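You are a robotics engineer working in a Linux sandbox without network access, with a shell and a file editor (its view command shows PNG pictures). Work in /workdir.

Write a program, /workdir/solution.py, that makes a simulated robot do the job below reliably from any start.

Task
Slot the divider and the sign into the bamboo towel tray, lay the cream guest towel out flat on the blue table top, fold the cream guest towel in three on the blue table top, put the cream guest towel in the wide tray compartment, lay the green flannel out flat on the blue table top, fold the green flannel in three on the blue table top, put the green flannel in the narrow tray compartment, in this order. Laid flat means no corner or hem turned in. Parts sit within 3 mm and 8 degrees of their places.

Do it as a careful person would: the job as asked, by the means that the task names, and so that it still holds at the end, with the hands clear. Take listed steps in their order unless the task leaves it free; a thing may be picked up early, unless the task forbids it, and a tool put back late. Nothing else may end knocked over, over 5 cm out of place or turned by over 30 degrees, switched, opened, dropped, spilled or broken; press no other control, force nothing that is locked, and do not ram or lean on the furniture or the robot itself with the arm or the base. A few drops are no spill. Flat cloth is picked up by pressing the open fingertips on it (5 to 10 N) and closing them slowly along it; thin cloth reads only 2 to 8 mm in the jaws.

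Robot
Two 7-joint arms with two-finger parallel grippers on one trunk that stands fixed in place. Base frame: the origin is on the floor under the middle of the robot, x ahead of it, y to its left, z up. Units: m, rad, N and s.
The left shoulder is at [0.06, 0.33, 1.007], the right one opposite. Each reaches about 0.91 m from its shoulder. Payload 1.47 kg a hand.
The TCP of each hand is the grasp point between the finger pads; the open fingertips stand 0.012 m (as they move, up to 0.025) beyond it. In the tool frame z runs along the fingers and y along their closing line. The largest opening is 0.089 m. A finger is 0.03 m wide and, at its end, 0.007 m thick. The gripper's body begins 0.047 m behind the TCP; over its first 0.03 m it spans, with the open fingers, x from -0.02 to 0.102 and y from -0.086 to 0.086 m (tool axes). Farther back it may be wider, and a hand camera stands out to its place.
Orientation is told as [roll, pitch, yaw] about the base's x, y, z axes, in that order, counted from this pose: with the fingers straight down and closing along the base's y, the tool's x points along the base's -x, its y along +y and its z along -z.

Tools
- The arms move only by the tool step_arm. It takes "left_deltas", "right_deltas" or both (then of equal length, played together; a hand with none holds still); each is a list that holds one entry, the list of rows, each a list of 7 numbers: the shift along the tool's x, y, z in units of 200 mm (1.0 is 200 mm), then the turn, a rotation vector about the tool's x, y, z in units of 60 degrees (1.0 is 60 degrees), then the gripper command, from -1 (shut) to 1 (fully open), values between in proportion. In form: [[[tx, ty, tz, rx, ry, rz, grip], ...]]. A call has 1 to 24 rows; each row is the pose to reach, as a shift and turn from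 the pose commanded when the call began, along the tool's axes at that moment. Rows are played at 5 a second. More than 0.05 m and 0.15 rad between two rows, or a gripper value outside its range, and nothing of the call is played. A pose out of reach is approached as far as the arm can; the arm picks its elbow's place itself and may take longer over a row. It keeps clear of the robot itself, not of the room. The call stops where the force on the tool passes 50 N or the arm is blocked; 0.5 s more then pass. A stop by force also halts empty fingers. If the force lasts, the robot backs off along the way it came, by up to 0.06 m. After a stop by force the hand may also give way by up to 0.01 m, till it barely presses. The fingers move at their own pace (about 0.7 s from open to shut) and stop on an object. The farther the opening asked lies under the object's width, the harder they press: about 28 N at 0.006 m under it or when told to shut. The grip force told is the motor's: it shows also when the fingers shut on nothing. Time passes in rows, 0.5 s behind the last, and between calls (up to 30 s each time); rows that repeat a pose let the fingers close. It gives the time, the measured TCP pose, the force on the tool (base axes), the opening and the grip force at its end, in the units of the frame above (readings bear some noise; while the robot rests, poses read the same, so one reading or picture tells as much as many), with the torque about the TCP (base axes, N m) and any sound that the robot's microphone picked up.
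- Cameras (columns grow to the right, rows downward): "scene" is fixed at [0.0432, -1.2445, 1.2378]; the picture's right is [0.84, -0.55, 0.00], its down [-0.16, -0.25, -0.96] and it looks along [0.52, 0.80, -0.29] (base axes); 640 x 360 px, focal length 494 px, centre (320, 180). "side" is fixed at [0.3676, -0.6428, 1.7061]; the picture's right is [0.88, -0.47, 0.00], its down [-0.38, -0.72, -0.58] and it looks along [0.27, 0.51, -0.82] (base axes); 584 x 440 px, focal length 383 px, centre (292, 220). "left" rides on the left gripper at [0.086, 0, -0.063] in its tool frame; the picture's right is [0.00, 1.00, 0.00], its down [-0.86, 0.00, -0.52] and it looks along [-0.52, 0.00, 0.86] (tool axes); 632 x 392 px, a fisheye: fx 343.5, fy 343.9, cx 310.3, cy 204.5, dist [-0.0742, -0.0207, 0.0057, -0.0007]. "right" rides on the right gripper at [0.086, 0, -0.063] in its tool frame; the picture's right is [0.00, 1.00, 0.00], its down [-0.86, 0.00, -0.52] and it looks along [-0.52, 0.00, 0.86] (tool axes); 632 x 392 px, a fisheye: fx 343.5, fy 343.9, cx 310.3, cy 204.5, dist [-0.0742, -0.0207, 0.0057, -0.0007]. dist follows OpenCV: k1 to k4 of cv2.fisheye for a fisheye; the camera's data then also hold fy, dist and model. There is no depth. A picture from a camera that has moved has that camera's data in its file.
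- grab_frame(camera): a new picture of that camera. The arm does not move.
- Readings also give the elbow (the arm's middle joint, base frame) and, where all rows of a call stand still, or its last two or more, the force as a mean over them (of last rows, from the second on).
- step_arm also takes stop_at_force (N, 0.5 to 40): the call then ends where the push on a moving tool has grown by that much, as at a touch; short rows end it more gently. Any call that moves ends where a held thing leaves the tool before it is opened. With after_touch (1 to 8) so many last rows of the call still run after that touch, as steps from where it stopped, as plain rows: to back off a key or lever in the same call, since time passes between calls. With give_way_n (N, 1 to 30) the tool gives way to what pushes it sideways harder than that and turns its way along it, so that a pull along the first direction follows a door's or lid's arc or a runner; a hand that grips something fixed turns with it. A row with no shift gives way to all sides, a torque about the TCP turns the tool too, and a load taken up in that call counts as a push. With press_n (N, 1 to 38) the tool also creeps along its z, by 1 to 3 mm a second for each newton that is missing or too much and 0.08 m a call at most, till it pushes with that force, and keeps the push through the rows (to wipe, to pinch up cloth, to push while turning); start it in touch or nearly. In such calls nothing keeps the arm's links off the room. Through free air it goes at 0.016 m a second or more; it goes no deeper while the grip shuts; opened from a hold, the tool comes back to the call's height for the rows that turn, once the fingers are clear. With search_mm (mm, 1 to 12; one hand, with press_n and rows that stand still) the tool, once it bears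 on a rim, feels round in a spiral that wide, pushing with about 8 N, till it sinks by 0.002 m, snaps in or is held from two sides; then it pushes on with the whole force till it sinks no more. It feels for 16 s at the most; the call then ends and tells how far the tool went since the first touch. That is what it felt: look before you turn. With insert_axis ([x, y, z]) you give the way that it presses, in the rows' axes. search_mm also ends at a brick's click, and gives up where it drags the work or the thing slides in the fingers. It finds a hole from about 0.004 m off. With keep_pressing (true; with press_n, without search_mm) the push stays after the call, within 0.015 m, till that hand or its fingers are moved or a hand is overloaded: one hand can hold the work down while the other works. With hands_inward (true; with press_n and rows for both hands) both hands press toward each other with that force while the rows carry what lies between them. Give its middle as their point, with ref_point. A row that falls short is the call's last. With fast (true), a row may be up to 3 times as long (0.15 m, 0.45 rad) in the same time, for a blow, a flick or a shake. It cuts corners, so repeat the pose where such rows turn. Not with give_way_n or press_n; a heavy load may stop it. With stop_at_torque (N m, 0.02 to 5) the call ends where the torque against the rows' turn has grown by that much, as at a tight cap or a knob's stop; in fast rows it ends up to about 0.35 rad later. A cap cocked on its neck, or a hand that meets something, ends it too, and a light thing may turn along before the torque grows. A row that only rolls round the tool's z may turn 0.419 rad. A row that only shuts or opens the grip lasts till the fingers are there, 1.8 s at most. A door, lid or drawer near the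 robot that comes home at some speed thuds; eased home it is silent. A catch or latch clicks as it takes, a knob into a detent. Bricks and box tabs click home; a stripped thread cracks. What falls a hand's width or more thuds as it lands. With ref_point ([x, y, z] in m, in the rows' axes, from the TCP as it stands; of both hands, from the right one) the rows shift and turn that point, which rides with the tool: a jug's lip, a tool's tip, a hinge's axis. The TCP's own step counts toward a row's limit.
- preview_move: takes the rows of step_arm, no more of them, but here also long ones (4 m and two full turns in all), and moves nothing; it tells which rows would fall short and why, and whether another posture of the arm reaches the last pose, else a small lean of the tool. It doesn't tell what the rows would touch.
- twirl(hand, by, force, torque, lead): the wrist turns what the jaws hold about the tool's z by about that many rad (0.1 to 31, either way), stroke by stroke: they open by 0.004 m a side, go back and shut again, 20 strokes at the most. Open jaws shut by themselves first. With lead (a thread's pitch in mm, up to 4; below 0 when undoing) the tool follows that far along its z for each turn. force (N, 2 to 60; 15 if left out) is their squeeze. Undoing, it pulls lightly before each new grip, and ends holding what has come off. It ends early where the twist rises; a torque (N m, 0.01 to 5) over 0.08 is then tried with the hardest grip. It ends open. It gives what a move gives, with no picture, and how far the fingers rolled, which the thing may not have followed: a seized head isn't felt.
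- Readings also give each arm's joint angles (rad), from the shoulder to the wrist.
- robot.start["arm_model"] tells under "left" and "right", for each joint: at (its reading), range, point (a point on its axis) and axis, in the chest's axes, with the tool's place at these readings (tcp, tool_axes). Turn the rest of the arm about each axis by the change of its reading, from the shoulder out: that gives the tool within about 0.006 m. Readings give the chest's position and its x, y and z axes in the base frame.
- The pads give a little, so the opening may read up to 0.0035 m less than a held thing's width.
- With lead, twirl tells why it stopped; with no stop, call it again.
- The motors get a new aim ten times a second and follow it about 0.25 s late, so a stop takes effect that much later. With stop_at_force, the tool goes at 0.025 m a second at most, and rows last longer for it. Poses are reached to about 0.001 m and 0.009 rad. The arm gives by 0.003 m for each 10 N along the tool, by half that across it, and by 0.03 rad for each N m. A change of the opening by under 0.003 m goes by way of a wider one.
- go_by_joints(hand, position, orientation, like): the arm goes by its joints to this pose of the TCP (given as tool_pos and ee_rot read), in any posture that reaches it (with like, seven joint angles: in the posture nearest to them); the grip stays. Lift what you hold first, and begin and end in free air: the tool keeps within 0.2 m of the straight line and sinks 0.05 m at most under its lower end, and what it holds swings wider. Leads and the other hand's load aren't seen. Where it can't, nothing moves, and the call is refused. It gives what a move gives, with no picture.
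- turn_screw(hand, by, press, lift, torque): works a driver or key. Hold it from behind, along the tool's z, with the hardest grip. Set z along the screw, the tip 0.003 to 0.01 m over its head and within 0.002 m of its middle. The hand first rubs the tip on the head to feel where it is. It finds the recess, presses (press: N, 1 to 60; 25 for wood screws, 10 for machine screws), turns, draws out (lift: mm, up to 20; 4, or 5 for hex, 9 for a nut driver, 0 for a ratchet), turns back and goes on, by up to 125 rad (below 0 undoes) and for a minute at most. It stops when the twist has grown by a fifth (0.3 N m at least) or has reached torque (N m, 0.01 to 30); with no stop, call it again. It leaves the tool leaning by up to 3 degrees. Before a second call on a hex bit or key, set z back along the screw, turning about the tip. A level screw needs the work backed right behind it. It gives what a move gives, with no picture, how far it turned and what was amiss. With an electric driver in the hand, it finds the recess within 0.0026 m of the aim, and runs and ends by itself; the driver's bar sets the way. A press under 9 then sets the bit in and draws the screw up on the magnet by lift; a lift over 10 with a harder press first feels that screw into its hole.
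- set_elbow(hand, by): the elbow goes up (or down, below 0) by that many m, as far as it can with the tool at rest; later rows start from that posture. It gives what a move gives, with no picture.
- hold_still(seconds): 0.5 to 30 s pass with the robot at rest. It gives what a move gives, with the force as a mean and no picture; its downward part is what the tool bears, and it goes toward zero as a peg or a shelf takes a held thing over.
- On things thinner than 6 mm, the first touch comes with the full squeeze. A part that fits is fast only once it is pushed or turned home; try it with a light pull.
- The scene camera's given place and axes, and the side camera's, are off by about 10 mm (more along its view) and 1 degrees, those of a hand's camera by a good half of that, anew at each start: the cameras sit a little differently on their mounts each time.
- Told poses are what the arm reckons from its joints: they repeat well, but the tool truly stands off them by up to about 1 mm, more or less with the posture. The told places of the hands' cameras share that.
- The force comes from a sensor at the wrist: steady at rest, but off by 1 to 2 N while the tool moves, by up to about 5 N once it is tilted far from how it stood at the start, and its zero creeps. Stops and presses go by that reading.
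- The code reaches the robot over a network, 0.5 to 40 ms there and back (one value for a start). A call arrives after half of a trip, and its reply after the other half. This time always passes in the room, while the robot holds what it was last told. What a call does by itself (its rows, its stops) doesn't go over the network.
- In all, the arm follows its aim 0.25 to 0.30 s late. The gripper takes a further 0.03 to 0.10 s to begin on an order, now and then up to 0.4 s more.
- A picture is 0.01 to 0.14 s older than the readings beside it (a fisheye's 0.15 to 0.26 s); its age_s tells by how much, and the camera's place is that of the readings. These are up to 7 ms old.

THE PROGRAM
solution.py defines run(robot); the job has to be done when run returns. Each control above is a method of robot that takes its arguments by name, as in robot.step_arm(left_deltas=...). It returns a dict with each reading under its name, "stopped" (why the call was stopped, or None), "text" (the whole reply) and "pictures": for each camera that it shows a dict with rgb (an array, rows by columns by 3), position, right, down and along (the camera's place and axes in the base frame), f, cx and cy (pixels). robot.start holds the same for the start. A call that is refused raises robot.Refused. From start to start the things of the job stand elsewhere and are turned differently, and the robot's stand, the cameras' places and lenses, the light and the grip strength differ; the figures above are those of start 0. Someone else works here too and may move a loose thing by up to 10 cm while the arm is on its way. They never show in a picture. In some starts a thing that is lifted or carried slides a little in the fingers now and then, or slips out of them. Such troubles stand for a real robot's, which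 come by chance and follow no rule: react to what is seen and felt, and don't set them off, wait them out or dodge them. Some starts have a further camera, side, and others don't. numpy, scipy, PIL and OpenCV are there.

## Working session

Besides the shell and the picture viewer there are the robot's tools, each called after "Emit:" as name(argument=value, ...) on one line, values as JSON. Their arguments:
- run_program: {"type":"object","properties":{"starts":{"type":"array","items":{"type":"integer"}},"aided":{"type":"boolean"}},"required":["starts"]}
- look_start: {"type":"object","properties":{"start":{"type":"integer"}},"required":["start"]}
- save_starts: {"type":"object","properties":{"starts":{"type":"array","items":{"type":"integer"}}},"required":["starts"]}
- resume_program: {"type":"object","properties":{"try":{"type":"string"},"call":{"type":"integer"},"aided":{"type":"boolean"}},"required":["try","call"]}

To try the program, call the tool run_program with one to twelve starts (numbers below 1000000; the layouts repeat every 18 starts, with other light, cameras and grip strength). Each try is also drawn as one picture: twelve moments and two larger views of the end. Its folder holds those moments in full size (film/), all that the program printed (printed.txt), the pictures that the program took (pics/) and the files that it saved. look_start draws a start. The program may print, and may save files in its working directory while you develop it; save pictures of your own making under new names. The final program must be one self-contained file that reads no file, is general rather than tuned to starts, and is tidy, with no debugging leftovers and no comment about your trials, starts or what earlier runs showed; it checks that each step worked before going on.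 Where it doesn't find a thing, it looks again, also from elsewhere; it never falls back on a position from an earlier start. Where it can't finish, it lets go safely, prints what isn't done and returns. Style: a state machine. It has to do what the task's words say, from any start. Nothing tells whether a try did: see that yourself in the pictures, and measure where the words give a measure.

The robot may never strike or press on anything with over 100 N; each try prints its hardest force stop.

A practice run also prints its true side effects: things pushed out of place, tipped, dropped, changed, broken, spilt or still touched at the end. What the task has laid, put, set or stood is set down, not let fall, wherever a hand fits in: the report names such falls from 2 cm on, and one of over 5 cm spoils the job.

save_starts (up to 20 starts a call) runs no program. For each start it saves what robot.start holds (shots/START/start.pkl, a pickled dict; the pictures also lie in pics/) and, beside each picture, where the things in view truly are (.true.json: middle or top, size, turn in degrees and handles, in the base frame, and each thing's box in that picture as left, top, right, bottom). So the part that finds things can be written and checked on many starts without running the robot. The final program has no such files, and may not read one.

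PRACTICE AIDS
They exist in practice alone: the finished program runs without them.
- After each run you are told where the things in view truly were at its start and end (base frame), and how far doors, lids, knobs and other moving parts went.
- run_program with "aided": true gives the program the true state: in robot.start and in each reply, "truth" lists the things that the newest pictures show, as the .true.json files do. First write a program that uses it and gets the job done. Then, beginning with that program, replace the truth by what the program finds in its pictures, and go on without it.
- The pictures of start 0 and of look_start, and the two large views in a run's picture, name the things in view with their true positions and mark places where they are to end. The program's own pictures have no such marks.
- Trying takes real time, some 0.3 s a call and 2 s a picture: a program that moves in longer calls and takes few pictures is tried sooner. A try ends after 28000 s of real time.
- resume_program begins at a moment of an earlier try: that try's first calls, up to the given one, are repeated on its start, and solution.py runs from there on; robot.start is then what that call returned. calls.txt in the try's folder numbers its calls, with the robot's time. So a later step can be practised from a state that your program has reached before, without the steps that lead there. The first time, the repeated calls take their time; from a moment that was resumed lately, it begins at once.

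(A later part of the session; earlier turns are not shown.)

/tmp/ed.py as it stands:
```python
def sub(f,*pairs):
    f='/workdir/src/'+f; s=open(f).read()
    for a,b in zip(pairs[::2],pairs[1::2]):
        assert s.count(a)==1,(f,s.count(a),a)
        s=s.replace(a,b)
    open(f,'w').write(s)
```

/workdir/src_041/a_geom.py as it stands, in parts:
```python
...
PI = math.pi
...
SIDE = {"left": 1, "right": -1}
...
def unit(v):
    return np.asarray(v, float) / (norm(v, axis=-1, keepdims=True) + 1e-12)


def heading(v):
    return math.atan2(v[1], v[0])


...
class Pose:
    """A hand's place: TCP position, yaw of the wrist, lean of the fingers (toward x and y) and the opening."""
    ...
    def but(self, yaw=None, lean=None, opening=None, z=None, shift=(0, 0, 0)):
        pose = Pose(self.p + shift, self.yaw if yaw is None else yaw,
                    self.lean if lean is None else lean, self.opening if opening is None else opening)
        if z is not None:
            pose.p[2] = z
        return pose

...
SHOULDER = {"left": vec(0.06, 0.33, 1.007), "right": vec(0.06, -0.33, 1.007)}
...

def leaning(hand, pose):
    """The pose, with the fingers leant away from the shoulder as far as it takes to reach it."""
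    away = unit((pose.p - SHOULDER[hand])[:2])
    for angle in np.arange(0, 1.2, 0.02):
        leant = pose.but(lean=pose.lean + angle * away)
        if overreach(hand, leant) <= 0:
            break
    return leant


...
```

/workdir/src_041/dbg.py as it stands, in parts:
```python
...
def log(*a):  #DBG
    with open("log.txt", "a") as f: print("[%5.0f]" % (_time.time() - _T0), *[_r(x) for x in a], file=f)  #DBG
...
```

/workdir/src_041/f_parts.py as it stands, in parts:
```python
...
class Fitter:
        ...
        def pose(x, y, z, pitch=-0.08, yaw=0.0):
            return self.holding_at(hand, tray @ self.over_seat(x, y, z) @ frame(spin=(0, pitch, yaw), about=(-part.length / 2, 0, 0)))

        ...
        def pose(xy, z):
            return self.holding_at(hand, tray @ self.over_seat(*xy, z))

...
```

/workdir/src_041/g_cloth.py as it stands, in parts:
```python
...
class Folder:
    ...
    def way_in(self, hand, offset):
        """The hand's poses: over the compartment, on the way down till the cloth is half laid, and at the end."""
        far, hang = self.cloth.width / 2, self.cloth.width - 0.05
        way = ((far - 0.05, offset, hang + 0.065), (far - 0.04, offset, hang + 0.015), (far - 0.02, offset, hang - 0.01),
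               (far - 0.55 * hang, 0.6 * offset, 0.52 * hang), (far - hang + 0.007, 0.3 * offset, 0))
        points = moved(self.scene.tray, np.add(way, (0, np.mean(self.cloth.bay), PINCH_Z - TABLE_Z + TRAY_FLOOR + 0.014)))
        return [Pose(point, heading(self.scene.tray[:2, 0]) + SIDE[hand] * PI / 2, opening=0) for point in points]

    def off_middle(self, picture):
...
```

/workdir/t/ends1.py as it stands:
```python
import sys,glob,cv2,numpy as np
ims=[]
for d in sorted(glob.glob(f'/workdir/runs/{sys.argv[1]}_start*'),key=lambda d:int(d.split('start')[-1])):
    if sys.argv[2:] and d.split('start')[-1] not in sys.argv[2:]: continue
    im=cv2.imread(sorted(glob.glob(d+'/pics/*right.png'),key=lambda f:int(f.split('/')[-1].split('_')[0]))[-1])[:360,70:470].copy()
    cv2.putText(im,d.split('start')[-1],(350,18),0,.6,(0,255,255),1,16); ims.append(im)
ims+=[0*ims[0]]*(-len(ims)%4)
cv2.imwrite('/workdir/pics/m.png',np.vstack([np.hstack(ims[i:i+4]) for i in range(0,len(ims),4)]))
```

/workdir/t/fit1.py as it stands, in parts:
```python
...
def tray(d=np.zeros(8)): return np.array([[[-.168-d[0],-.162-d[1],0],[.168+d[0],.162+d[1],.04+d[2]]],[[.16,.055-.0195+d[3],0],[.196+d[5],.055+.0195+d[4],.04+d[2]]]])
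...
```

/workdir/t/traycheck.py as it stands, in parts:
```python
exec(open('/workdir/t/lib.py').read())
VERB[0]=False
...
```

View /workdir/pics/m.png

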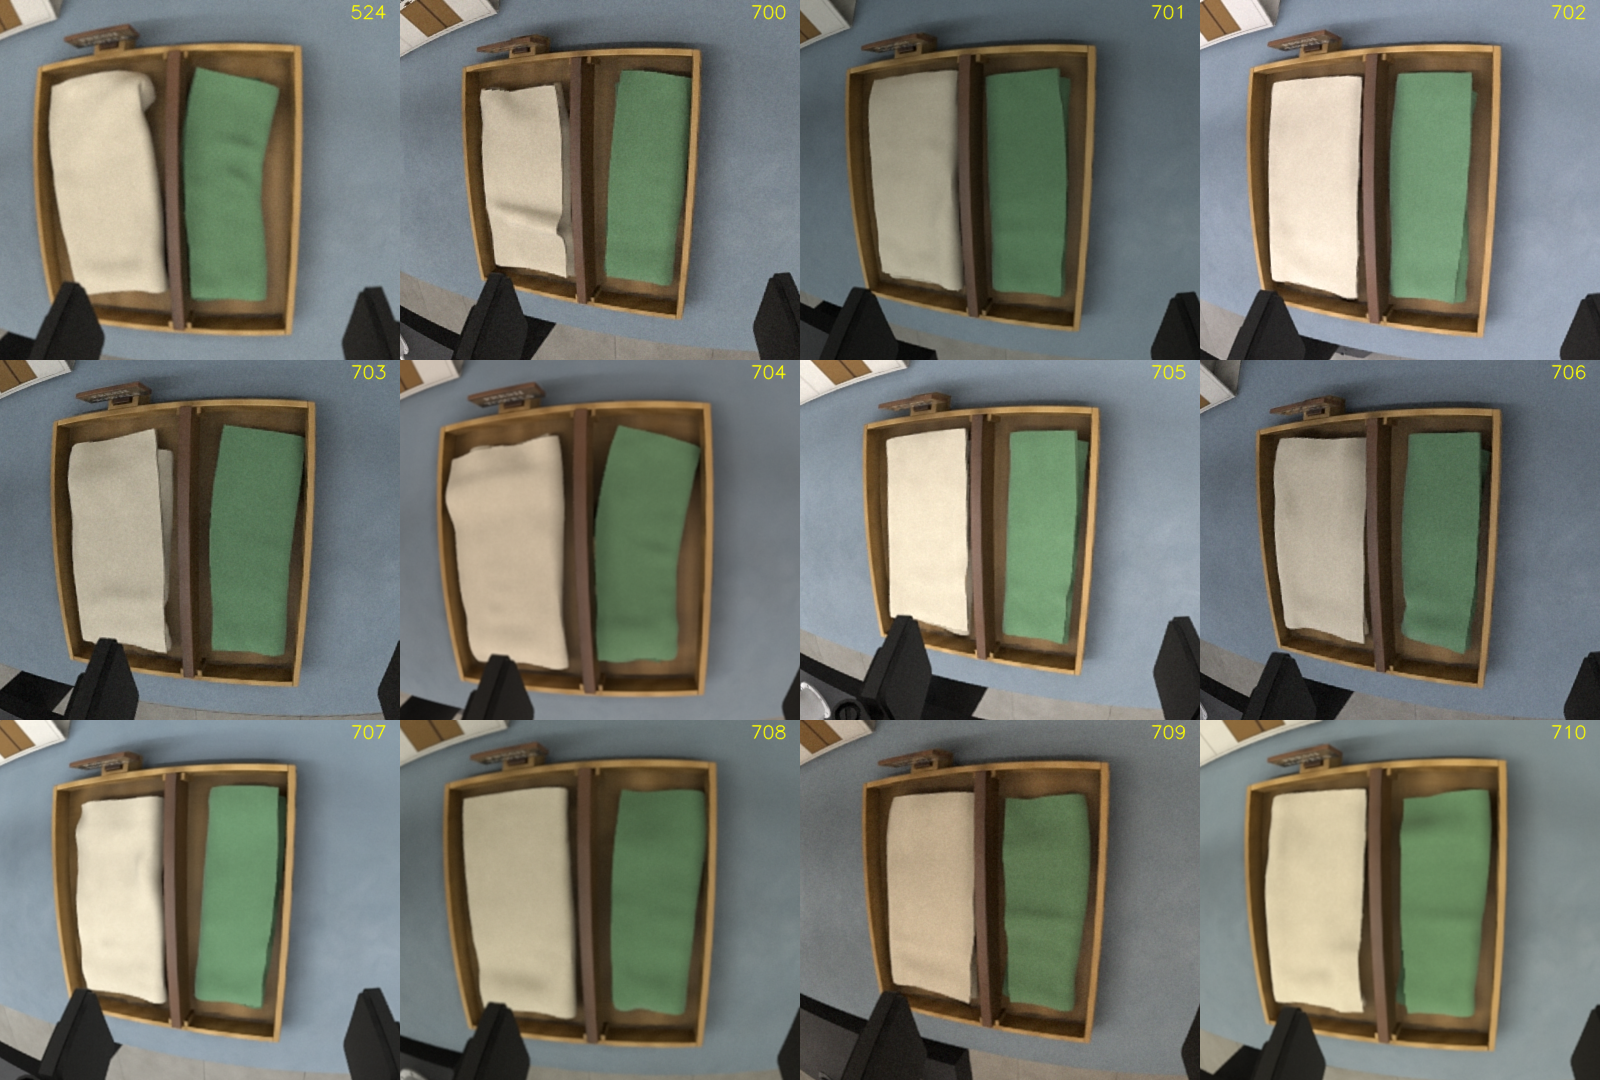

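```bash
cd /workdir; cat > t/flat2.py <<'E'
# truth at the observation that preceded each cloth's first FOLD pinch
import re,glob,sys,ast
import numpy as np
for f in sorted(glob.glob(f'runs/{sys.argv[1]}_*/log.txt')):
    out=[]; last=None
    for l in open(f):
        m=re.search(r'OBS (\d+) ([\d.]+) (\[.*?\]) (.*)',l)
        if m: last=(int(m[1]),float(m[2]),ast.literal_eval(m[4]))
        if 'STATE FOLD' in l and last[1]>0.8 and last[2]:
            o,top,c=last[2]; c=np.array(c); s=np.linalg.norm(c-np.roll(c,1,0),axis=1)
            out.append('#%d open %.2f top %.3f cz %.3f sides %s'%(last[0],o,top,c[:,2].max(),'/'.join('%d'%(1000*v) for v in s)))
    print(f.split('/')[1][4:],' | '.join(out))
E
python3 t/flat2.py 042; python3 t/flat2.py 040;  python3 t/flat2.py 037
```

```text
start524 #8 open 0.99 top 0.753 cz 0.753 sides 414/272/417/275 | #17 open 0.99 top 0.754 cz 0.754 sides 263/264/260/269
start700 #10 open 0.99 top 0.749 cz 0.748 sides 418/275/411/274 | #18 open 1.00 top 0.748 cz 0.744 sides 264/268/264/261
start701 #7 open 0.99 top 0.747 cz 0.745 sides 409/273/418/273 | #13 open 1.00 top 0.752 cz 0.752 sides 263/267/261/264
start702 #6 open 1.00 top 0.751 cz 0.751 sides 418/273/414/277 | #13 open 1.00 top 0.749 cz 0.749 sides 267/268/261/265
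start703 #6 open 0.98 top 0.748 cz 0.743 sides 417/268/409/274 | #13 open 0.99 top 0.752 cz 0.752 sides 263/267/266/265
start704 #6 open 0.99 top 0.751 cz 0.751 sides 417/276/413/273 | #12 open 0.99 top 0.748 cz 0.743 sides 265/266/264/262
start705 #6 open 0.98 top 0.749 cz 0.743 sides 417/275/410/264 | #15 open 1.00 top 0.751 cz 0.751 sides 267/268/264/264
start706 #6 open 0.99 top 0.748 cz 0.744 sides 417/273/412/271 | #13 open 1.00 top 0.751 cz 0.750 sides 266/269/265/264
start707 #6 open 0.99 top 0.756 cz 0.756 sides 413/269/415/275 | #13 open 1.00 top 0.755 cz 0.755 sides 266/260/262/262
start708 #7 open 1.00 top 0.750 cz 0.750 sides 413/274/418/275 | #14 open 0.98 top 0.752 cz 0.752 sides 263/258/260/268
start709 #6 open 0.99 top 0.749 cz 0.745 sides 419/274/410/274 | #13 open 0.99 top 0.749 cz 0.746 sides 266/261/263/268
start710 #8 open 1.00 top 0.748 cz 0.743 sides 420/273/413/275 | #14 open 1.00 top 0.751 cz 0.749 sides 265/263/266/268
start612 #7 open 1.00 top 0.750 cz 0.750 sides 417/277/415/275 | #14 open 1.00 top 0.750 cz 0.749 sides 268/268/264/267
start613 #7 open 1.00 top 0.751 cz 0.750 sides 413/275/418/275 | #14 open 0.99 top 0.747 cz 0.746 sides 260/265/265/265
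start614 
start615 #11 open 1.00 top 0.753 cz 0.752 sides 413/273/416/276 | #21 open 1.00 top 0.749 cz 0.749 sides 269/265/261/260
start617 #8 open 0.99 top 0.748 cz 0.745 sides 417/272/409/273 | #14 open 1.00 top 0.752 cz 0.745 sides 258/265/268/264
start620 #7 open 0.99 top 0.752 cz 0.752 sides 415/276/417/272 | #14 open 1.00 top 0.749 cz 0.747 sides 266/267/264/263
start630 #6 open 0.99 top 0.751 cz 0.749 sides 413/270/412/273 | #15 open 1.00 top 0.752 cz 0.752 sides 265/264/262/268
start632 
start633 #10 open 1.00 top 0.748 cz 0.747 sides 418/275/412/276 | #11 open 1.00 top 0.748 cz 0.747 sides 418/277/412/276 | #20 open 1.00 top 0.749 cz 0.746 sides 263/265/265/266
start512 #7 open 0.98 top 0.752 cz 0.752 sides 403/271/417/273 | #14 open 1.00 top 0.750 cz 0.746 sides 263/261/266/266
start513 #6 open 0.99 top 0.749 cz 0.744 sides 418/275/410/273 | #13 open 1.00 top 0.752 cz 0.752 sides 263/262/264/267
start514 #7 open 0.99 top 0.749 cz 0.743 sides 419/274/411/273 | #20 open 1.00 top 0.752 cz 0.752 sides 265/266/268/266
start515 #7 open 0.99 top 0.751 cz 0.751 sides 408/270/417/274 | #14 open 1.00 top 0.750 cz 0.748 sides 261/267/264/265
start516 #7 open 1.00 top 0.749 cz 0.743 sides 411/274/418/272 | #14 open 1.00 top 0.750 cz 0.749 sides 267/265/264/265
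start517 #7 open 1.00 top 0.748 cz 0.743 sides 414/275/418/274 | #14 open 0.99 top 0.752 cz 0.752 sides 268/265/260/261
start519 #8 open 0.99 top 0.751 cz 0.751 sides 415/272/412/274 | #16 open 1.00 top 0.749 cz 0.743 sides 264/268/266/264
start521 #5 open 0.99 top 0.752 cz 0.749 sides 418/277/410/273 | #17 open 1.00 top 0.750 cz 0.748 sides 265/267/268/268
start524 
start525 #9 open 0.98 top 0.761 cz 0.761 sides 401/271/418/269 | #10 open 1.00 top 0.761 cz 0.761 sides 409/274/417/269 | #17 open 0.98 top 0.749 cz 0.743 sides 266/268/261/265
start528 #7 open 1.00 top 0.749 cz 0.746 sides 417/274/412/271 | #18 open 1.00 top 0.750 cz 0.750 sides 267/265/264/264
start543 #8 open 1.00 top 0.752 cz 0.743 sides 418/276/412/269 | #9 open 1.00 top 0.752 cz 0.744 sides 418/276/412/269 | #10 open 1.00 top 0.752 cz 0.744 sides 418/276/412/269 | #11 open 1.00 top 0.752 cz 0.744 sides 418/276/412/269 | #12 open 1.00 top 0.752 cz 0.744 sides 418/276/413/269 | #13 open 1.00 top 0.751 cz 0.744 sides 417/276/413/270 | #14 open 1.00 top 0.751 cz 0.744 sides 417/277/413/269 | #15 open 1.00 top 0.751 cz 0.744 sides 417/277/413/269 | #16 open 1.00 top 0.751 cz 0.744 sides 417/277/413/269 | #17 open 1.00 top 0.751 cz 0.744 sides 417/277/413/269 | #18 open 1.00 top 0.751 cz 0.744 sides 417/277/413/269 | #19 open 1.00 top 0.751 cz 0.744 sides 417/277/413/269 | #20 open 1.00 top 0.751 cz 0.744 sides 417/277/413/269 | #21 open 1.00 top 0.751 cz 0.744 sides 417/277/413/269 | #22 open 1.00 top 0.751 cz 0.744 sides 417/277/413/269 | #23 open 1.00 top 0.751 cz 0.744 sides 417/277/413/269 | #24 open 1.00 top 0.751 cz 0.744 sides 417/277/413/269 | #25 open 1.00 top 0.751 cz 0.744 sides 417/277/413/269 | #26 open 1.00 top 0.751 cz 0.744 sides 417/277/413/269 | #27 open 1.00 top 0.751 cz 0.744 sides 417/277/413/269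 | #28 open 1.00 top 0.751 cz 0.744 sides 417/277/413/269 | #29 open 1.00 top 0.751 cz 0.744 sides 417/277/413/269 | #30 open 1.00 top 0.751 cz 0.744 sides 417/277/413/269 | #31 open 1.00 top 0.751 cz 0.744 sides 417/277/413/269 | #32 open 1.00 top 0.751 cz 0.744 sides 417/277/413/269 | #33 open 1.00 top 0.751 cz 0.744 sides 417/277/413/269 | #34 open 1.00 top 0.751 cz 0.744 sides 417/277/413/269 | #35 open 1.00 top 0.751 cz 0.744 sides 417/277/413/269 | #36 open 1.00 top 0.751 cz 0.744 sides 417/277/413/269 | #37 open 1.00 top 0.751 cz 0.744 sides 417/277/413/269 | #38 open 1.00 top 0.751 cz 0.744 sides 417/277/413/269 | #39 open 1.00 top 0.751 cz 0.744 sides 417/277/413/269
```

```bash
cd /workdir; for s in 524 704 703 702 701; do echo == $s; grep "peek\|miss \|laid in" runs/042_start$s/log.txt | cut -c9-200; done
```

```text
== 524
peek above [0.7047, -0.6094, 1.0786] [[0.69, -0.651, 1.077], [0.739, -0.649, 0.817], [0.741, -0.521, 0.837], [0.685, -0.557, 1.064]] [0.718, -0.61, 0.954]
miss 0.0214
peek half [0.6255, -0.6094, 0.9081] [[0.61, -0.65, 0.905], [0.744, -0.637, 0.756], [0.758, -0.525, 0.78], [0.603, -0.555, 0.903]] [0.658, -0.599, 0.808]
peek above [0.7012, -0.6287, 1.0825] [[0.689, -0.667, 1.082], [0.737, -0.664, 0.819], [0.749, -0.535, 0.845], [0.681, -0.578, 1.066]] [0.716, -0.627, 0.957]
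miss 0.0108
peek half [0.6263, -0.6205, 0.9086] [[0.612, -0.662, 0.905], [0.749, -0.643, 0.756], [0.76, -0.531, 0.751], [0.601, -0.568, 0.902]] [0.66, -0.612, 0.807]
laid in t=368.0  ['r', [0.5292, -0.6161, 0.7891], [-0.8, -0.4, 0.1], 0.0099] 
peek above [0.6953, -0.7715, 1.066] [[0.692, -0.806, 1.059], [0.69, -0.74, 1.042], [0.739, -0.778, 0.832], [0.739, -0.856, 0.839]] [0.713, -0.797, 0.959]
miss -0.041
peek half [0.6271, -0.7705, 0.9031] [[0.621, -0.802, 0.889], [0.617, -0.734, 0.889], [0.769, -0.772, 0.751], [0.742, -0.825, 0.776]] [0.671, -0.778, 0.817]
peek above [0.6962, -0.7283, 1.0694] [[0.693, -0.762, 1.06], [0.689, -0.696, 1.047], [0.743, -0.72, 0.833], [0.748, -0.797, 0.84]] [0.714, -0.748, 0.96]
miss 0.0083
peek half [0.6275, -0.7456, 0.9019] [[0.62, -0.778, 0.886], [0.615, -0.709, 0.89], [0.768, -0.73, 0.766], [0.743, -0.795, 0.754]] [0.658, -0.751, 0.808]
laid in t=594.6  ['r', [0.5353, -0.7578, 0.7887], [-0.6, 0.1, -0.3], 0.0116] 
== 704
peek above [0.7024, -0.6096, 1.0771] [[0.763, -0.66, 0.829], [0.679, -0.653, 1.076], [0.674, -0.56, 1.065], [0.748, -0.584, 0.828]] [0.716, -0.627, 0.955]
miss -0.0319
peek half [0.623, -0.6088, 0.9096] [[0.761, -0.679, 0.771], [0.591, -0.647, 0.906], [0.594, -0.556, 0.905], [0.759, -0.574, 0.752]] [0.66, -0.623, 0.812]
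peek above [0.6996, -0.5756, 1.081] [[0.745, -0.623, 0.823], [0.669, -0.611, 1.077], [0.672, -0.525, 1.069], [0.755, -0.536, 0.834]] [0.709, -0.586, 0.955]
miss 0.0053
peek half [0.624, -0.5901, 0.9083] [[0.751, -0.659, 0.759], [0.591, -0.626, 0.904], [0.594, -0.539, 0.905], [0.733, -0.529, 0.763]] [0.651, -0.6, 0.807]
laid in t=322.7  ['r', [0.5283, -0.5983, 0.7896], [0.5, 0.0, 0.8], 0.0111] 
peek above [0.6949, -0.7705, 1.0653] [[0.76, -0.841, 0.845], [0.728, -0.773, 0.834], [0.691, -0.74, 1.043], [0.693, -0.803, 1.053]] [0.715, -0.796, 0.961]
miss -0.0527
peek half [0.6255, -0.7681, 0.9025] [[0.745, -0.852, 0.785], [0.767, -0.791, 0.749], [0.614, -0.733, 0.89], [0.615, -0.797, 0.881]] [0.666, -0.789, 0.816]
peek above [0.694, -0.7281, 1.0701] [[0.764, -0.8, 0.848], [0.733, -0.725, 0.835], [0.687, -0.696, 1.049], [0.689, -0.761, 1.052]] [0.716, -0.75, 0.962]
miss -0.0026
peek half [0.6249, -0.7437, 0.9025] [[0.733, -0.814, 0.756], [0.759, -0.741, 0.757], [0.612, -0.708, 0.891], [0.613, -0.771, 0.88]] [0.654, -0.758, 0.807]
laid in t=460.6  ['r', [0.5355, -0.7553, 0.7897], [0.8, 0.0, 1.9], 0.0118] 
== 703
peek above [0.6508, -0.5565, 1.08] [[0.718, -0.615, 0.838], [0.625, -0.603, 1.078], [0.613, -0.513, 1.061], [0.683, -0.527, 0.827]] [0.658, -0.56, 0.957]
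miss -0.0008
peek half [0.5713, -0.5565, 0.9081] [[0.694, -0.63, 0.75], [0.546, -0.603, 0.906], [0.533, -0.512, 0.892], [0.684, -0.516, 0.768]] [0.597, -0.556, 0.809]
laid in t=312.3  ['r', [0.4772, -0.5564, 0.7898], [0.4, -0.6, 0.9], 0.0128] 
peek above [0.6428, -0.7186, 1.0668] [[0.684, -0.695, 0.833], [0.681, -0.774, 0.831], [0.636, -0.754, 1.049], [0.633, -0.686, 1.049]] [0.656, -0.732, 0.957]
miss -0.0086
peek half [0.5739, -0.7166, 0.9023] [[0.712, -0.695, 0.762], [0.689, -0.768, 0.755], [0.562, -0.749, 0.879], [0.56, -0.683, 0.892]] [0.606, -0.723, 0.809]
laid in t=476.1  ['r', [0.4826, -0.7167, 0.7893], [-0.2, -0.5, 0.2], 0.0124] 
== 702
peek above [0.7506, -0.3584, 1.0746] [[0.792, -0.451, 0.842], [0.733, -0.417, 1.069], [0.728, -0.317, 1.068], [0.799, -0.329, 0.825]] [0.766, -0.364, 0.96]
miss -0.0034
peek half [0.6724, -0.3558, 0.9088] [[0.798, -0.435, 0.76], [0.652, -0.414, 0.902], [0.649, -0.315, 0.908], [0.801, -0.308, 0.756]] [0.705, -0.357, 0.812]
laid in t=305.5  ['r', [0.5751, -0.3577, 0.7889], [0.4, -0.1, -0.3], 0.0121] 
peek above [0.7462, -0.5175, 1.0638] [[0.793, -0.591, 0.843], [0.78, -0.518, 0.825], [0.743, -0.489, 1.048], [0.737, -0.549, 1.059]] [0.76, -0.531, 0.956]
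miss -0.0157
peek half [0.6737, -0.5176, 0.9019] [[0.81, -0.57, 0.752], [0.795, -0.517, 0.755], [0.662, -0.488, 0.888], [0.664, -0.549, 0.896]] [0.707, -0.524, 0.811]
peek above [0.7424, -0.5009, 1.0706] [[0.778, -0.574, 0.846], [0.778, -0.495, 0.83], [0.735, -0.473, 1.053], [0.733, -0.533, 1.065]] [0.756, -0.511, 0.962]
miss 0.0028
peek half [0.674, -0.5074, 0.9021] [[0.801, -0.559, 0.757], [0.798, -0.488, 0.757], [0.662, -0.479, 0.886], [0.664, -0.539, 0.896]] [0.706, -0.511, 0.809]
laid in t=479.1  ['r', [0.5834, -0.5119, 0.7885], [0.1, 0.7, -0.6], 0.0115] 
== 701
peek above [0.6044, -0.5094, 1.0822] [[0.574, -0.539, 1.079], [0.645, -0.561, 0.834], [0.634, -0.438, 0.836], [0.579, -0.454, 1.084]] [0.61, -0.513, 0.962]
miss -0.0006
peek half [0.5265, -0.5084, 0.9079] [[0.495, -0.539, 0.903], [0.648, -0.573, 0.755], [0.665, -0.447, 0.749], [0.501, -0.453, 0.909]] [0.556, -0.515, 0.809]
laid in t=342.5  ['r', [0.4306, -0.5097, 0.7894], [0.2, 0.4, 0.3], 0.0128] 
peek above [0.5968, -0.6711, 1.0668] [[0.627, -0.642, 0.824], [0.637, -0.714, 0.831], [0.582, -0.704, 1.057], [0.583, -0.643, 1.045]] [0.605, -0.671, 0.954]
miss 0.009
peek half [0.5279, -0.6704, 0.9027] [[0.648, -0.632, 0.756], [0.656, -0.699, 0.764], [0.513, -0.703, 0.892], [0.514, -0.642, 0.882]] [0.56, -0.667, 0.809]
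laid in t=468.0  ['r', [0.4367, -0.6701, 0.788], [0.1, 0.0, -0.3], 0.012] 
```

```bash
cd /workdir; cat > /tmp/e.py <<'E'
import sys; sys.path.insert(0,'/workdir/t')
from ed import sub
sub('a_geom.py','''def leaning(hand, pose):
    """The pose, with the fingers leant away from the shoulder as far as it takes to reach it."""
    away = unit((pose.p - SHOULDER[hand])[:2])
''','''def leaning(hand, pose, way=None):
    """The pose, with the fingers leant as far as it takes to reach it: the given way, or else away from the shoulder."""
    away = unit((pose.p - SHOULDER[hand])[:2]) if way is None else way
''')
sub('g_cloth.py','''        return [Pose(point, heading(self.scene.tray[:2, 0]) + SIDE[hand] * PI / 2, opening=0) for point in points]
''','''        ahead = self.scene.tray[:2, 0]      # a lean to the side would make the cloth hang askew
        poses = [leaning(hand, Pose(point, heading(ahead) + SIDE[hand] * PI / 2, opening=0), ahead) for point in points]
        return [pose.but(shift=(*(-0.03 * pose.lean), 0)) for pose in poses]
''')
E
python3 /tmp/e.py; ./mk.sh; python3 -c "print([ (s,s%18) for s in (720,721,722,738,739,740,758,728,726,732,725,776)])"
```

```text
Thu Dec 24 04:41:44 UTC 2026
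[(720, 0), (721, 1), (722, 2), (738, 0), (739, 1), (740, 2), (758, 2), (728, 8), (726, 6), (732, 12), (725, 5), (776, 2)]
```

Emit:
run_program(starts=[720,721,722,726,728,732,738,739,740,758,711,713], aided=true)

```text
start 720: the program ran to its end; ended at 564 s after 343 calls; force stops 0; side effects: none; picture: runs/043_start720/film.png
truly, at the start (base frame, m): dark divider middle [0.717, -0.054, 0.762], turned 65.0 degrees; towel sign middle [0.7, 0.081, 0.78], turned -89.0 degrees; cream guest towel middle [0.789, 0.414, 0.764], its own corners [[0.762, 0.489, 0.743], [0.729, 0.391, 0.743], [0.803, 0.268, 0.743], [0.764, 0.491, 0.793]], 22% lying open; blue table top top [0.77, -0.05, 0.74], turned -90.0 degrees; wide tray compartment top [0.665, -0.358, 0.746], turned -90.0 degrees; green flannel middle [0.569, 0.388, 0.763], its own corners [[0.605, 0.372, 0.743], [0.556, 0.286, 0.749], [0.491, 0.319, 0.748], [0.657, 0.437, 0.755]], 30% lying open; narrow tray compartment top [0.665, -0.519, 0.746], turned -90.0 degrees
truly, at the end (base frame, m): dark divider middle [0.661, -0.451, 0.768], turned 90.0 degrees; towel sign middle [0.842, -0.37, 0.786], turned -90.0 degrees; cream guest towel middle [0.66, -0.362, 0.756], its own corners [[0.523, -0.423, 0.763], [0.793, -0.413, 0.759], [0.801, -0.286, 0.769], [0.528, -0.297, 0.768]], 35% lying open; blue table top top [0.77, -0.05, 0.74], turned -90.0 degrees; wide tray compartment top [0.661, -0.357, 0.746], turned -90.0 degrees; green flannel middle [0.669, -0.521, 0.758], its own corners [[0.8, -0.544, 0.772], [0.794, -0.48, 0.761], [0.538, -0.475, 0.76], [0.542, -0.544, 0.756]], 35% lying open; narrow tray compartment top [0.66, -0.518, 0.746], turned -90.0 degrees; bamboo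 towel tray middle [0.675, -0.425, 0.76], turned -90.0 degrees; towel tray leaflet middle [1.002, -0.065, 0.873], turned -92.0 degrees

start 721: the program ran to its end; ended at 521 s after 337 calls; force stops 0; side effects: none; picture: runs/043_start721/film.png
truly, at the start (base frame, m): dark divider middle [0.572, -0.202, 0.762], turned -54.0 degrees; towel sign middle [0.768, -0.022, 0.78], turned -113.0 degrees; cream guest towel middle [0.665, 0.152, 0.763], its own corners [[0.668, 0.233, 0.743], [0.597, 0.155, 0.743], [0.61, 0.015, 0.743], [0.667, 0.235, 0.78]], 23% lying open; blue table top top [0.67, -0.25, 0.74], turned -90.0 degrees; wide tray compartment top [0.565, -0.558, 0.746], turned -90.0 degrees; green flannel middle [0.447, 0.072, 0.761], its own corners [[0.494, 0.057, 0.744], [0.455, -0.028, 0.743], [0.385, -0.011, 0.747], [0.519, 0.12, 0.745]], 30% lying open; narrow tray compartment top [0.565, -0.719, 0.746], turned -90.0 degrees
truly, at the end (base frame, m): dark divider middle [0.558, -0.65, 0.768], turned -90.0 degrees; towel sign middle [0.739, -0.57, 0.786], turned -90.0 degrees; cream guest towel middle [0.558, -0.558, 0.755], its own corners [[0.699, -0.622, 0.771], [0.422, -0.619, 0.768], [0.421, -0.503, 0.764], [0.695, -0.498, 0.756]], 33% lying open; blue table top top [0.67, -0.25, 0.74], turned -90.0 degrees; wide tray compartment top [0.558, -0.557, 0.746], turned -90.0 degrees; green flannel middle [0.561, -0.724, 0.756], its own corners [[0.435, -0.677, 0.763], [0.429, -0.742, 0.759], [0.692, -0.762, 0.758], [0.701, -0.691, 0.764]], 35% lying open; narrow tray compartment top [0.558, -0.718, 0.746], turned -90.0 degrees; bamboo towel tray middle [0.572, -0.624, 0.76], turned -90.0 degrees; towel tray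 leaflet middle [0.909, -0.25, 0.873], turned -90.0 degrees

start 722: the program ran to its end; ended at 499 s after 323 calls; force stops 0; side effects: none; picture: runs/043_start722/film.png
truly, at the start (base frame, m): dark divider middle [0.622, -0.264, 0.762], turned -95.0 degrees; towel sign middle [0.704, -0.109, 0.78], turned -114.0 degrees; cream guest towel middle [0.738, 0.156, 0.765], its own corners [[0.75, 0.234, 0.744], [0.672, 0.166, 0.743], [0.679, 0.034, 0.743], [0.744, 0.229, 0.791]], 22% lying open; blue table top top [0.72, -0.3, 0.74], turned -90.0 degrees; wide tray compartment top [0.615, -0.608, 0.746], turned -90.0 degrees; green flannel middle [0.527, 0.107, 0.761], its own corners [[0.569, 0.084, 0.743], [0.513, 0.008, 0.748], [0.443, 0.038, 0.747], [0.613, 0.141, 0.748]], 30% lying open; narrow tray compartment top [0.615, -0.769, 0.746], turned -90.0 degrees
truly, at the end (base frame, m): dark divider middle [0.613, -0.701, 0.768], turned -90.0 degrees; towel sign middle [0.793, -0.619, 0.786], turned -89.0 degrees; cream guest towel middle [0.611, -0.605, 0.755], its own corners [[0.755, -0.672, 0.774], [0.479, -0.67, 0.763], [0.475, -0.544, 0.756], [0.746, -0.545, 0.756]], 34% lying open; blue table top top [0.72, -0.3, 0.74], turned -90.0 degrees; wide tray compartment top [0.612, -0.607, 0.746], turned -90.0 degrees; green flannel middle [0.614, -0.776, 0.755], its own corners [[0.488, -0.728, 0.763], [0.754, -0.739, 0.765], [0.745, -0.816, 0.757], [0.485, -0.805, 0.756]], 35% lying open; narrow tray compartment top [0.613, -0.768, 0.746], turned -90.0 degrees; bamboo towel tray middle [0.626, -0.674, 0.76], turned -90.0 degrees
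SLOT_IN: stopped in row 8 (right hand): the held thing left the tool; the commanded pose is now the measured one

start 726: the program ran to its end; ended at 444 s after 292 calls; force stops 0; side effects: none; picture: runs/043_start726/film.png
truly, at the start (base frame, m): dark divider middle [0.493, -0.42, 0.762], turned -51.0 degrees; towel sign middle [0.571, -0.18, 0.78], turned -72.0 degrees; cream guest towel middle [0.571, 0.1, 0.763], its own corners [[0.569, 0.171, 0.743], [0.505, 0.091, 0.743], [0.546, -0.045, 0.743], [0.555, 0.177, 0.788]], 23% lying open; blue table top top [0.57, -0.35, 0.74], turned -90.0 degrees; wide tray compartment top [0.465, -0.658, 0.746], turned -90.0 degrees; green flannel middle [0.384, -0.011, 0.761], its own corners [[0.426, -0.021, 0.744], [0.391, -0.107, 0.744], [0.322, -0.093, 0.747], [0.463, 0.048, 0.752]], 29% lying open; narrow tray compartment top [0.465, -0.819, 0.746], turned -90.0 degrees; bamboo towel tray middle [0.479, -0.725, 0.76], turned -90.0 degrees; towel tray leaflet middle [0.79, -0.423, 0.873], turned -88.0 degrees
truly, at the end (base frame, m): dark divider middle [0.458, -0.75, 0.768], turned -90.0 degrees; towel sign middle [0.64, -0.67, 0.786], turned -90.0 degrees; cream guest towel middle [0.453, -0.66, 0.756], its own corners [[0.595, -0.715, 0.762], [0.323, -0.716, 0.755], [0.311, -0.598, 0.759], [0.579, -0.595, 0.774]], 34% lying open; blue table top top [0.57, -0.35, 0.74], turned -90.0 degrees; wide tray compartment top [0.459, -0.657, 0.746], turned -90.0 degrees; green flannel middle [0.457, -0.809, 0.756], its own corners [[0.586, -0.767, 0.758], [0.324, -0.792, 0.758], [0.332, -0.857, 0.764], [0.598, -0.845, 0.772]], 36% lying open; narrow tray compartment top [0.458, -0.818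, 0.746], turned -90.0 degrees; bamboo towel tray middle [0.473, -0.724, 0.76], turned -90.0 degrees; towel tray leaflet middle [0.79, -0.423, 0.873], turned -88.0 degrees

start 728: the program ran to its end; ended at 537 s after 333 calls; force stops 0; side effects: none; picture: runs/043_start728/film.png
truly, at the start (base frame, m): dark divider middle [0.734, -0.227, 0.762], turned 144.0 degrees; towel sign middle [0.8, 0.011, 0.78], turned -72.0 degrees; cream guest towel middle [0.755, 0.244, 0.763], its own corners [[0.761, 0.328, 0.743], [0.688, 0.252, 0.743], [0.706, 0.107, 0.743], [0.764, 0.324, 0.788]], 23% lying open; blue table top top [0.72, -0.2, 0.74], turned -90.0 degrees; wide tray compartment top [0.615, -0.508, 0.746], turned -90.0 degrees; green flannel middle [0.526, 0.2, 0.762], its own corners [[0.565, 0.203, 0.743], [0.561, 0.104, 0.75], [0.495, 0.1, 0.748], [0.568, 0.295, 0.751]], 32% lying open; narrow tray compartment top [0.615, -0.669, 0.746], turned -90.0 degrees
truly, at the end (base frame, m): dark divider middle [0.609, -0.6, 0.768], turned 90.0 degrees; towel sign middle [0.79, -0.519, 0.786], turned -90.0 degrees; cream guest towel middle [0.603, -0.516, 0.756], its own corners [[0.467, -0.447, 0.762], [0.74, -0.449, 0.77], [0.742, -0.574, 0.753], [0.473, -0.563, 0.768]], 33% lying open; blue table top top [0.72, -0.2, 0.74], turned -90.0 degrees; wide tray compartment top [0.609, -0.506, 0.746], turned -90.0 degrees; green flannel middle [0.614, -0.674, 0.755], its own corners [[0.749, -0.717, 0.765], [0.484, -0.702, 0.762], [0.488, -0.634, 0.76], [0.749, -0.649, 0.755]], 35% lying open; narrow tray compartment top [0.609, -0.667, 0.746], turned -90.0 degrees; bamboo towel tray middle [0.623, -0.574, 0.76], turned -90.0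 degrees; towel tray leaflet middle [0.956, -0.303, 0.873], turned -88.0 degrees
SPREAD: a pinch missed the cream guest towel

start 732: the program ran to its end; ended at 624 s after 395 calls; force stops 0; side effects: none; picture: runs/043_start732/film.png
truly, at the start (base frame, m): dark divider middle [0.613, -0.244, 0.762], turned -145.0 degrees; towel sign middle [0.69, 0.005, 0.78], turned -105.0 degrees; cream guest towel middle [0.665, 0.202, 0.763], its own corners [[0.668, 0.283, 0.743], [0.597, 0.205, 0.743], [0.61, 0.065, 0.743], [0.667, 0.285, 0.78]], 23% lying open; blue table top top [0.67, -0.2, 0.74], turned -90.0 degrees; wide tray compartment top [0.565, -0.508, 0.746], turned -90.0 degrees; green flannel middle [0.487, 0.152, 0.763], its own corners [[0.524, 0.133, 0.745], [0.467, 0.056, 0.748], [0.415, 0.081, 0.747], [0.577, 0.188, 0.757]], 28% lying open; narrow tray compartment top [0.565, -0.669, 0.746], turned -90.0 degrees
truly, at the end (base frame, m): dark divider middle [0.559, -0.601, 0.768], turned 90.0 degrees; towel sign middle [0.741, -0.52, 0.786], turned -90.0 degrees; cream guest towel middle [0.557, -0.516, 0.758], its own corners [[0.42, -0.574, 0.763], [0.683, -0.558, 0.768], [0.699, -0.439, 0.752], [0.421, -0.455, 0.754]], 33% lying open; blue table top top [0.67, -0.2, 0.74], turned -90.0 degrees; wide tray compartment top [0.56, -0.508, 0.746], turned -90.0 degrees; green flannel middle [0.561, -0.673, 0.755], its own corners [[0.7, -0.714, 0.768], [0.434, -0.71, 0.764], [0.431, -0.637, 0.758], [0.692, -0.64, 0.754]], 36% lying open; narrow tray compartment top [0.559, -0.669, 0.746], turned -90.0 degrees; bamboo towel tray middle [0.573, -0.575, 0.76], turned -90.0 degrees; towel tray leaflet middle [0.901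, -0.291, 0.873], turned -93.0 degrees
SPREAD: a pinch missed the cream guest towel

start 738: the program ran to its end; ended at 463 s after 294 calls; force stops 0; side effects: none; picture: runs/043_start738/film.png
truly, at the start (base frame, m): dark divider middle [0.717, -0.055, 0.762], turned 65.0 degrees; towel sign middle [0.7, 0.081, 0.78], turned -89.0 degrees; cream guest towel middle [0.789, 0.413, 0.764], its own corners [[0.762, 0.489, 0.743], [0.729, 0.391, 0.743], [0.803, 0.268, 0.743], [0.764, 0.491, 0.793]], 22% lying open; blue table top top [0.77, -0.05, 0.74], turned -90.0 degrees; wide tray compartment top [0.665, -0.358, 0.746], turned -90.0 degrees; green flannel middle [0.569, 0.388, 0.763], its own corners [[0.605, 0.372, 0.743], [0.556, 0.286, 0.749], [0.491, 0.319, 0.748], [0.657, 0.437, 0.755]], 30% lying open; narrow tray compartment top [0.665, -0.519, 0.746], turned -90.0 degrees
truly, at the end (base frame, m): dark divider middle [0.662, -0.452, 0.768], turned 90.0 degrees; towel sign middle [0.843, -0.371, 0.786], turned -90.0 degrees; cream guest towel middle [0.662, -0.36, 0.757], its own corners [[0.526, -0.422, 0.763], [0.793, -0.41, 0.761], [0.801, -0.281, 0.754], [0.528, -0.3, 0.766]], 34% lying open; blue table top top [0.77, -0.05, 0.74], turned -90.0 degrees; wide tray compartment top [0.662, -0.359, 0.746], turned -90.0 degrees; green flannel middle [0.666, -0.521, 0.755], its own corners [[0.535, -0.55, 0.757], [0.539, -0.478, 0.766], [0.807, -0.486, 0.771], [0.798, -0.556, 0.758]], 35% lying open; narrow tray compartment top [0.662, -0.52, 0.746], turned -90.0 degrees; bamboo towel tray middle [0.676, -0.426, 0.76], turned -90.0 degrees; towel tray leaflet middle [1.002, -0.066, 0.873], turned -92.0 degrees

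start 739: the program ran to its end; ended at 697 s after 423 calls; force stops 0; side effects: none; picture: runs/043_start739/film.png
truly, at the start (base frame, m): dark divider middle [0.572, -0.202, 0.762], turned -54.0 degrees; towel sign middle [0.768, -0.022, 0.78], turned -113.0 degrees; cream guest towel middle [0.664, 0.152, 0.763], its own corners [[0.668, 0.233, 0.743], [0.597, 0.155, 0.743], [0.61, 0.015, 0.743], [0.667, 0.235, 0.78]], 23% lying open; blue table top top [0.67, -0.25, 0.74], turned -90.0 degrees; wide tray compartment top [0.565, -0.558, 0.746], turned -90.0 degrees; green flannel middle [0.447, 0.072, 0.761], its own corners [[0.494, 0.057, 0.744], [0.455, -0.027, 0.743], [0.385, -0.011, 0.747], [0.519, 0.12, 0.745]], 30% lying open; narrow tray compartment top [0.565, -0.719, 0.746], turned -90.0 degrees; bamboo towel tray middle [0.579, -0.625, 0.76], turned -90.0 degrees
truly, at the end (base frame, m): dark divider middle [0.56, -0.651, 0.768], turned -90.0 degrees; towel sign middle [0.741, -0.57, 0.786], turned -90.0 degrees; cream guest towel middle [0.554, -0.564, 0.755], its own corners [[0.684, -0.632, 0.755], [0.421, -0.613, 0.759], [0.426, -0.493, 0.766], [0.702, -0.505, 0.751]], 34% lying open; blue table top top [0.67, -0.25, 0.74], turned -90.0 degrees; wide tray compartment top [0.56, -0.558, 0.746], turned -90.0 degrees; green flannel middle [0.565, -0.719, 0.757], its own corners [[0.45, -0.754, 0.758], [0.442, -0.681, 0.767], [0.702, -0.676, 0.772], [0.698, -0.748, 0.758]], 34% lying open; narrow tray compartment top [0.56, -0.719, 0.746], turned -90.0 degrees; bamboo towel tray middle [0.574, -0.625, 0.76], turned -90.0 degrees; towel tray leaflet middle [0.909, -0.25, 0.873], turned -90.0 degrees
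DRAG_OUT: a pinch missed the green flannel
SPREAD: stopped in row 3 (left hand): the held thing left the tool; the commanded pose is now the measured one

start 740: the program ran to its end; ended at 530 s after 335 calls; force stops 0; side effects: none; picture: runs/043_start740/film.png
truly, at the start (base frame, m): dark divider middle [0.622, -0.264, 0.762], turned -95.0 degrees; towel sign middle [0.704, -0.109, 0.78], turned -114.0 degrees; cream guest towel middle [0.738, 0.156, 0.765], its own corners [[0.75, 0.234, 0.744], [0.672, 0.166, 0.743], [0.679, 0.034, 0.743], [0.744, 0.229, 0.791]], 22% lying open; blue table top top [0.72, -0.3, 0.74], turned -90.0 degrees; wide tray compartment top [0.615, -0.608, 0.746], turned -90.0 degrees; green flannel middle [0.527, 0.107, 0.761], its own corners [[0.569, 0.084, 0.743], [0.513, 0.009, 0.748], [0.443, 0.038, 0.747], [0.613, 0.141, 0.748]], 30% lying open; narrow tray compartment top [0.615, -0.769, 0.746], turned -90.0 degrees
truly, at the end (base frame, m): dark divider middle [0.61, -0.701, 0.768], turned -90.0 degrees; towel sign middle [0.791, -0.621, 0.786], turned -90.0 degrees; cream guest towel middle [0.61, -0.61, 0.755], its own corners [[0.472, -0.673, 0.756], [0.74, -0.671, 0.755], [0.754, -0.54, 0.765], [0.477, -0.544, 0.762]], 35% lying open; blue table top top [0.72, -0.3, 0.74], turned -90.0 degrees; wide tray compartment top [0.61, -0.607, 0.746], turned -90.0 degrees; green flannel middle [0.612, -0.768, 0.758], its own corners [[0.747, -0.725, 0.766], [0.743, -0.799, 0.754], [0.497, -0.798, 0.757], [0.49, -0.728, 0.765]], 34% lying open; narrow tray compartment top [0.61, -0.768, 0.746], turned -90.0 degrees; bamboo towel tray middle [0.624, -0.675, 0.76], turned -90.0 degrees

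start 758: the program ran to its end; ended at 544 s after 339 calls; force stops 0; side effects: none; picture: runs/043_start758/film.png
truly, at the start (base frame, m): dark divider middle [0.622, -0.264, 0.762], turned -95.0 degrees; towel sign middle [0.704, -0.109, 0.78], turned -114.0 degrees; cream guest towel middle [0.738, 0.156, 0.765], its own corners [[0.75, 0.234, 0.744], [0.672, 0.166, 0.743], [0.679, 0.034, 0.743], [0.744, 0.229, 0.791]], 22% lying open; blue table top top [0.72, -0.3, 0.74], turned -90.0 degrees; wide tray compartment top [0.615, -0.608, 0.746], turned -90.0 degrees; green flannel middle [0.527, 0.107, 0.761], its own corners [[0.569, 0.084, 0.743], [0.513, 0.008, 0.748], [0.443, 0.038, 0.747], [0.613, 0.141, 0.748]], 30% lying open; narrow tray compartment top [0.615, -0.769, 0.746], turned -90.0 degrees
truly, at the end (base frame, m): dark divider middle [0.612, -0.701, 0.768], turned -90.0 degrees; towel sign middle [0.794, -0.622, 0.786], turned -90.0 degrees; cream guest towel middle [0.612, -0.611, 0.756], its own corners [[0.755, -0.539, 0.751], [0.476, -0.544, 0.759], [0.477, -0.67, 0.769], [0.743, -0.67, 0.756]], 35% lying open; blue table top top [0.72, -0.3, 0.74], turned -90.0 degrees; wide tray compartment top [0.612, -0.608, 0.746], turned -90.0 degrees; green flannel middle [0.614, -0.774, 0.755], its own corners [[0.483, -0.8, 0.757], [0.488, -0.725, 0.763], [0.754, -0.736, 0.766], [0.745, -0.81, 0.757]], 36% lying open; narrow tray compartment top [0.612, -0.769, 0.746], turned -90.0 degrees; bamboo towel tray middle [0.626, -0.676, 0.76], turned -90.0 degrees

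start 711: the program ran to its end; ended at 600 s after 370 calls; force stops 0; side effects: none; picture: runs/043_start711/film.png
truly, at the start (base frame, m): dark divider middle [0.6, -0.108, 0.762], turned -104.0 degrees; towel sign middle [0.647, 0.072, 0.78], turned -100.0 degrees; cream guest towel middle [0.77, 0.352, 0.763], its own corners [[0.769, 0.432, 0.743], [0.7, 0.353, 0.743], [0.719, 0.216, 0.743], [0.77, 0.436, 0.786]], 23% lying open; blue table top top [0.72, -0.1, 0.74], turned -90.0 degrees; wide tray compartment top [0.615, -0.408, 0.746], turned -90.0 degrees; green flannel middle [0.53, 0.282, 0.763], its own corners [[0.569, 0.263, 0.747], [0.509, 0.189, 0.745], [0.453, 0.213, 0.746], [0.622, 0.321, 0.754]], 29% lying open; narrow tray compartment top [0.615, -0.569, 0.746], turned -90.0 degrees; bamboo towel tray middle [0.629, -0.475, 0.76], turned -90.0 degrees
truly, at the end (base frame, m): dark divider middle [0.609, -0.501, 0.768], turned -90.0 degrees; towel sign middle [0.791, -0.422, 0.786], turned -91.0 degrees; cream guest towel middle [0.613, -0.409, 0.758], its own corners [[0.481, -0.337, 0.764], [0.745, -0.344, 0.762], [0.752, -0.465, 0.759], [0.482, -0.451, 0.768]], 31% lying open; blue table top top [0.72, -0.1, 0.74], turned -90.0 degrees; wide tray compartment top [0.61, -0.408, 0.746], turned -90.0 degrees; green flannel middle [0.613, -0.574, 0.757], its own corners [[0.742, -0.627, 0.765], [0.486, -0.601, 0.763], [0.495, -0.533, 0.755], [0.748, -0.552, 0.755]], 34% lying open; narrow tray compartment top [0.609, -0.569, 0.746], turned -90.0 degrees; bamboo towel tray middle [0.623, -0.476, 0.76], turned -90.0 degrees; towel tray leaflet middle [0.959, -0.1, 0.873], turned -90.0 degrees

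start 713: the program ran to its end; ended at 637 s after 417 calls; force stops 0; side effects: none; picture: runs/043_start713/film.png
truly, at the start (base frame, m): dark divider middle [0.552, -0.02, 0.762], turned 20.0 degrees; towel sign middle [0.574, 0.202, 0.78], turned -59.0 degrees; cream guest towel middle [0.615, 0.402, 0.763], its own corners [[0.618, 0.483, 0.743], [0.547, 0.405, 0.743], [0.56, 0.265, 0.743], [0.617, 0.485, 0.78]], 23% lying open; blue table top top [0.62, 0.0, 0.74], turned -90.0 degrees; wide tray compartment top [0.515, -0.308, 0.746], turned -90.0 degrees; green flannel middle [0.407, 0.434, 0.763], its own corners [[0.451, 0.443, 0.746], [0.446, 0.347, 0.746], [0.384, 0.33, 0.746], [0.453, 0.518, 0.752]], 30% lying open; narrow tray compartment top [0.515, -0.469, 0.746], turned -90.0 degrees
truly, at the end (base frame, m): dark divider middle [0.509, -0.401, 0.768], turned -90.0 degrees; towel sign middle [0.69, -0.32, 0.786], turned -90.0 degrees; cream guest towel middle [0.509, -0.305, 0.756], its own corners [[0.37, -0.249, 0.756], [0.647, -0.248, 0.754], [0.654, -0.379, 0.765], [0.377, -0.376, 0.77]], 36% lying open; blue table top top [0.62, 0.0, 0.74], turned -90.0 degrees; wide tray compartment top [0.509, -0.308, 0.746], turned -90.0 degrees; green flannel middle [0.514, -0.472, 0.755], its own corners [[0.381, -0.508, 0.756], [0.646, -0.503, 0.756], [0.648, -0.425, 0.765], [0.383, -0.435, 0.767]], 36% lying open; narrow tray compartment top [0.509, -0.469, 0.746], turned -90.0 degrees; bamboo towel tray middle [0.523, -0.375, 0.76], turned -90.0 degrees; towel tray leaflet middle [0.829, 0.05, 0.873], turned -98.0 degrees
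SLOT_IN: stopped in row 22 (right hand): the held thing left the tool; the commanded pose is now the measured one
SLOT_IN: stopped in row 23 (right hand): the held thing left the tool; the commanded pose is now the measured one
SPREAD: a pinch missed the cream guest towel
```

```bash
cd /workdir; cp -r src src_043; for d in runs/043_*; do echo -n "${d#runs/043_start}: "; grep " miss " $d/log.txt | awk '{printf "%s ", $NF}'; echo; done; python3 t/ends1.py 043 >/dev/null; python3 t/flat2.py 043 | cut -c1-150
```

```text
711: -0.0175 0.0009 -0.0101 
713: 0.0012 0.0128 0.0027 
720: 0.0084 -0.0233 -0.0052 
721: 0.0142 0.0013 -0.0189 -0.0108 
722: 0.0009 -0.0092 
726: -0.0133 -0.0059 0.0146 0.0095 
728: -0.0075 -0.0093 
732: 0.0121 0.0041 -0.003 
738: 0.0103 -0.002 
739: -0.0203 -0.0056 0.0071 
740: 0.0064 0.0069 
758: 0.0045 -0.0039 
start711 #9 open 1.00 top 0.749 cz 0.745 sides 411/275/418/273 | #17 open 0.99 top 0.747 cz 0.747 sides 268/263/258/266
start713 #10 open 1.00 top 0.750 cz 0.750 sides 414/273/418/275 | #17 open 0.99 top 0.750 cz 0.746 sides 264/262/268/267
start720 #10 open 1.00 top 0.752 cz 0.752 sides 416/274/417/276 | #16 open 0.99 top 0.749 cz 0.743 sides 266/268/256/261
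start721 #7 open 0.99 top 0.748 cz 0.743 sides 417/272/409/273 | #14 open 1.00 top 0.751 cz 0.746 sides 263/263/264/267
start722 #6 open 0.98 top 0.749 cz 0.748 sides 418/272/404/270 | #13 open 1.00 top 0.750 cz 0.750 sides 261/261/265/264
start726 #6 open 0.99 top 0.750 cz 0.749 sides 417/279/407/271 | #12 open 0.99 top 0.750 cz 0.747 sides 269/265/262/266
start728 #8 open 1.00 top 0.749 cz 0.743 sides 411/275/419/271 | #15 open 1.00 top 0.753 cz 0.753 sides 265/264/264/262
start732 #11 open 0.99 top 0.754 cz 0.752 sides 406/272/418/272 | #18 open 1.00 top 0.752 cz 0.752 sides 268/263/265/265
start738 #5 open 0.99 top 0.752 cz 0.751 sides 409/273/416/273 | #12 open 1.00 top 0.752 cz 0.752 sides 264/262/265/268
start739 #8 open 1.00 top 0.747 cz 0.746 sides 418/276/411/275 | #19 open 0.99 top 0.752 cz 0.752 sides 260/261/265/266
start740 #7 open 0.99 top 0.751 cz 0.751 sides 412/276/418/275 | #15 open 1.00 top 0.752 cz 0.752 sides 262/267/266/265
start758 #7 open 1.00 top 0.748 cz 0.743 sides 418/274/411/276 | #15 open 1.00 top 0.754 cz 0.754 sides 261/263/261/267
```

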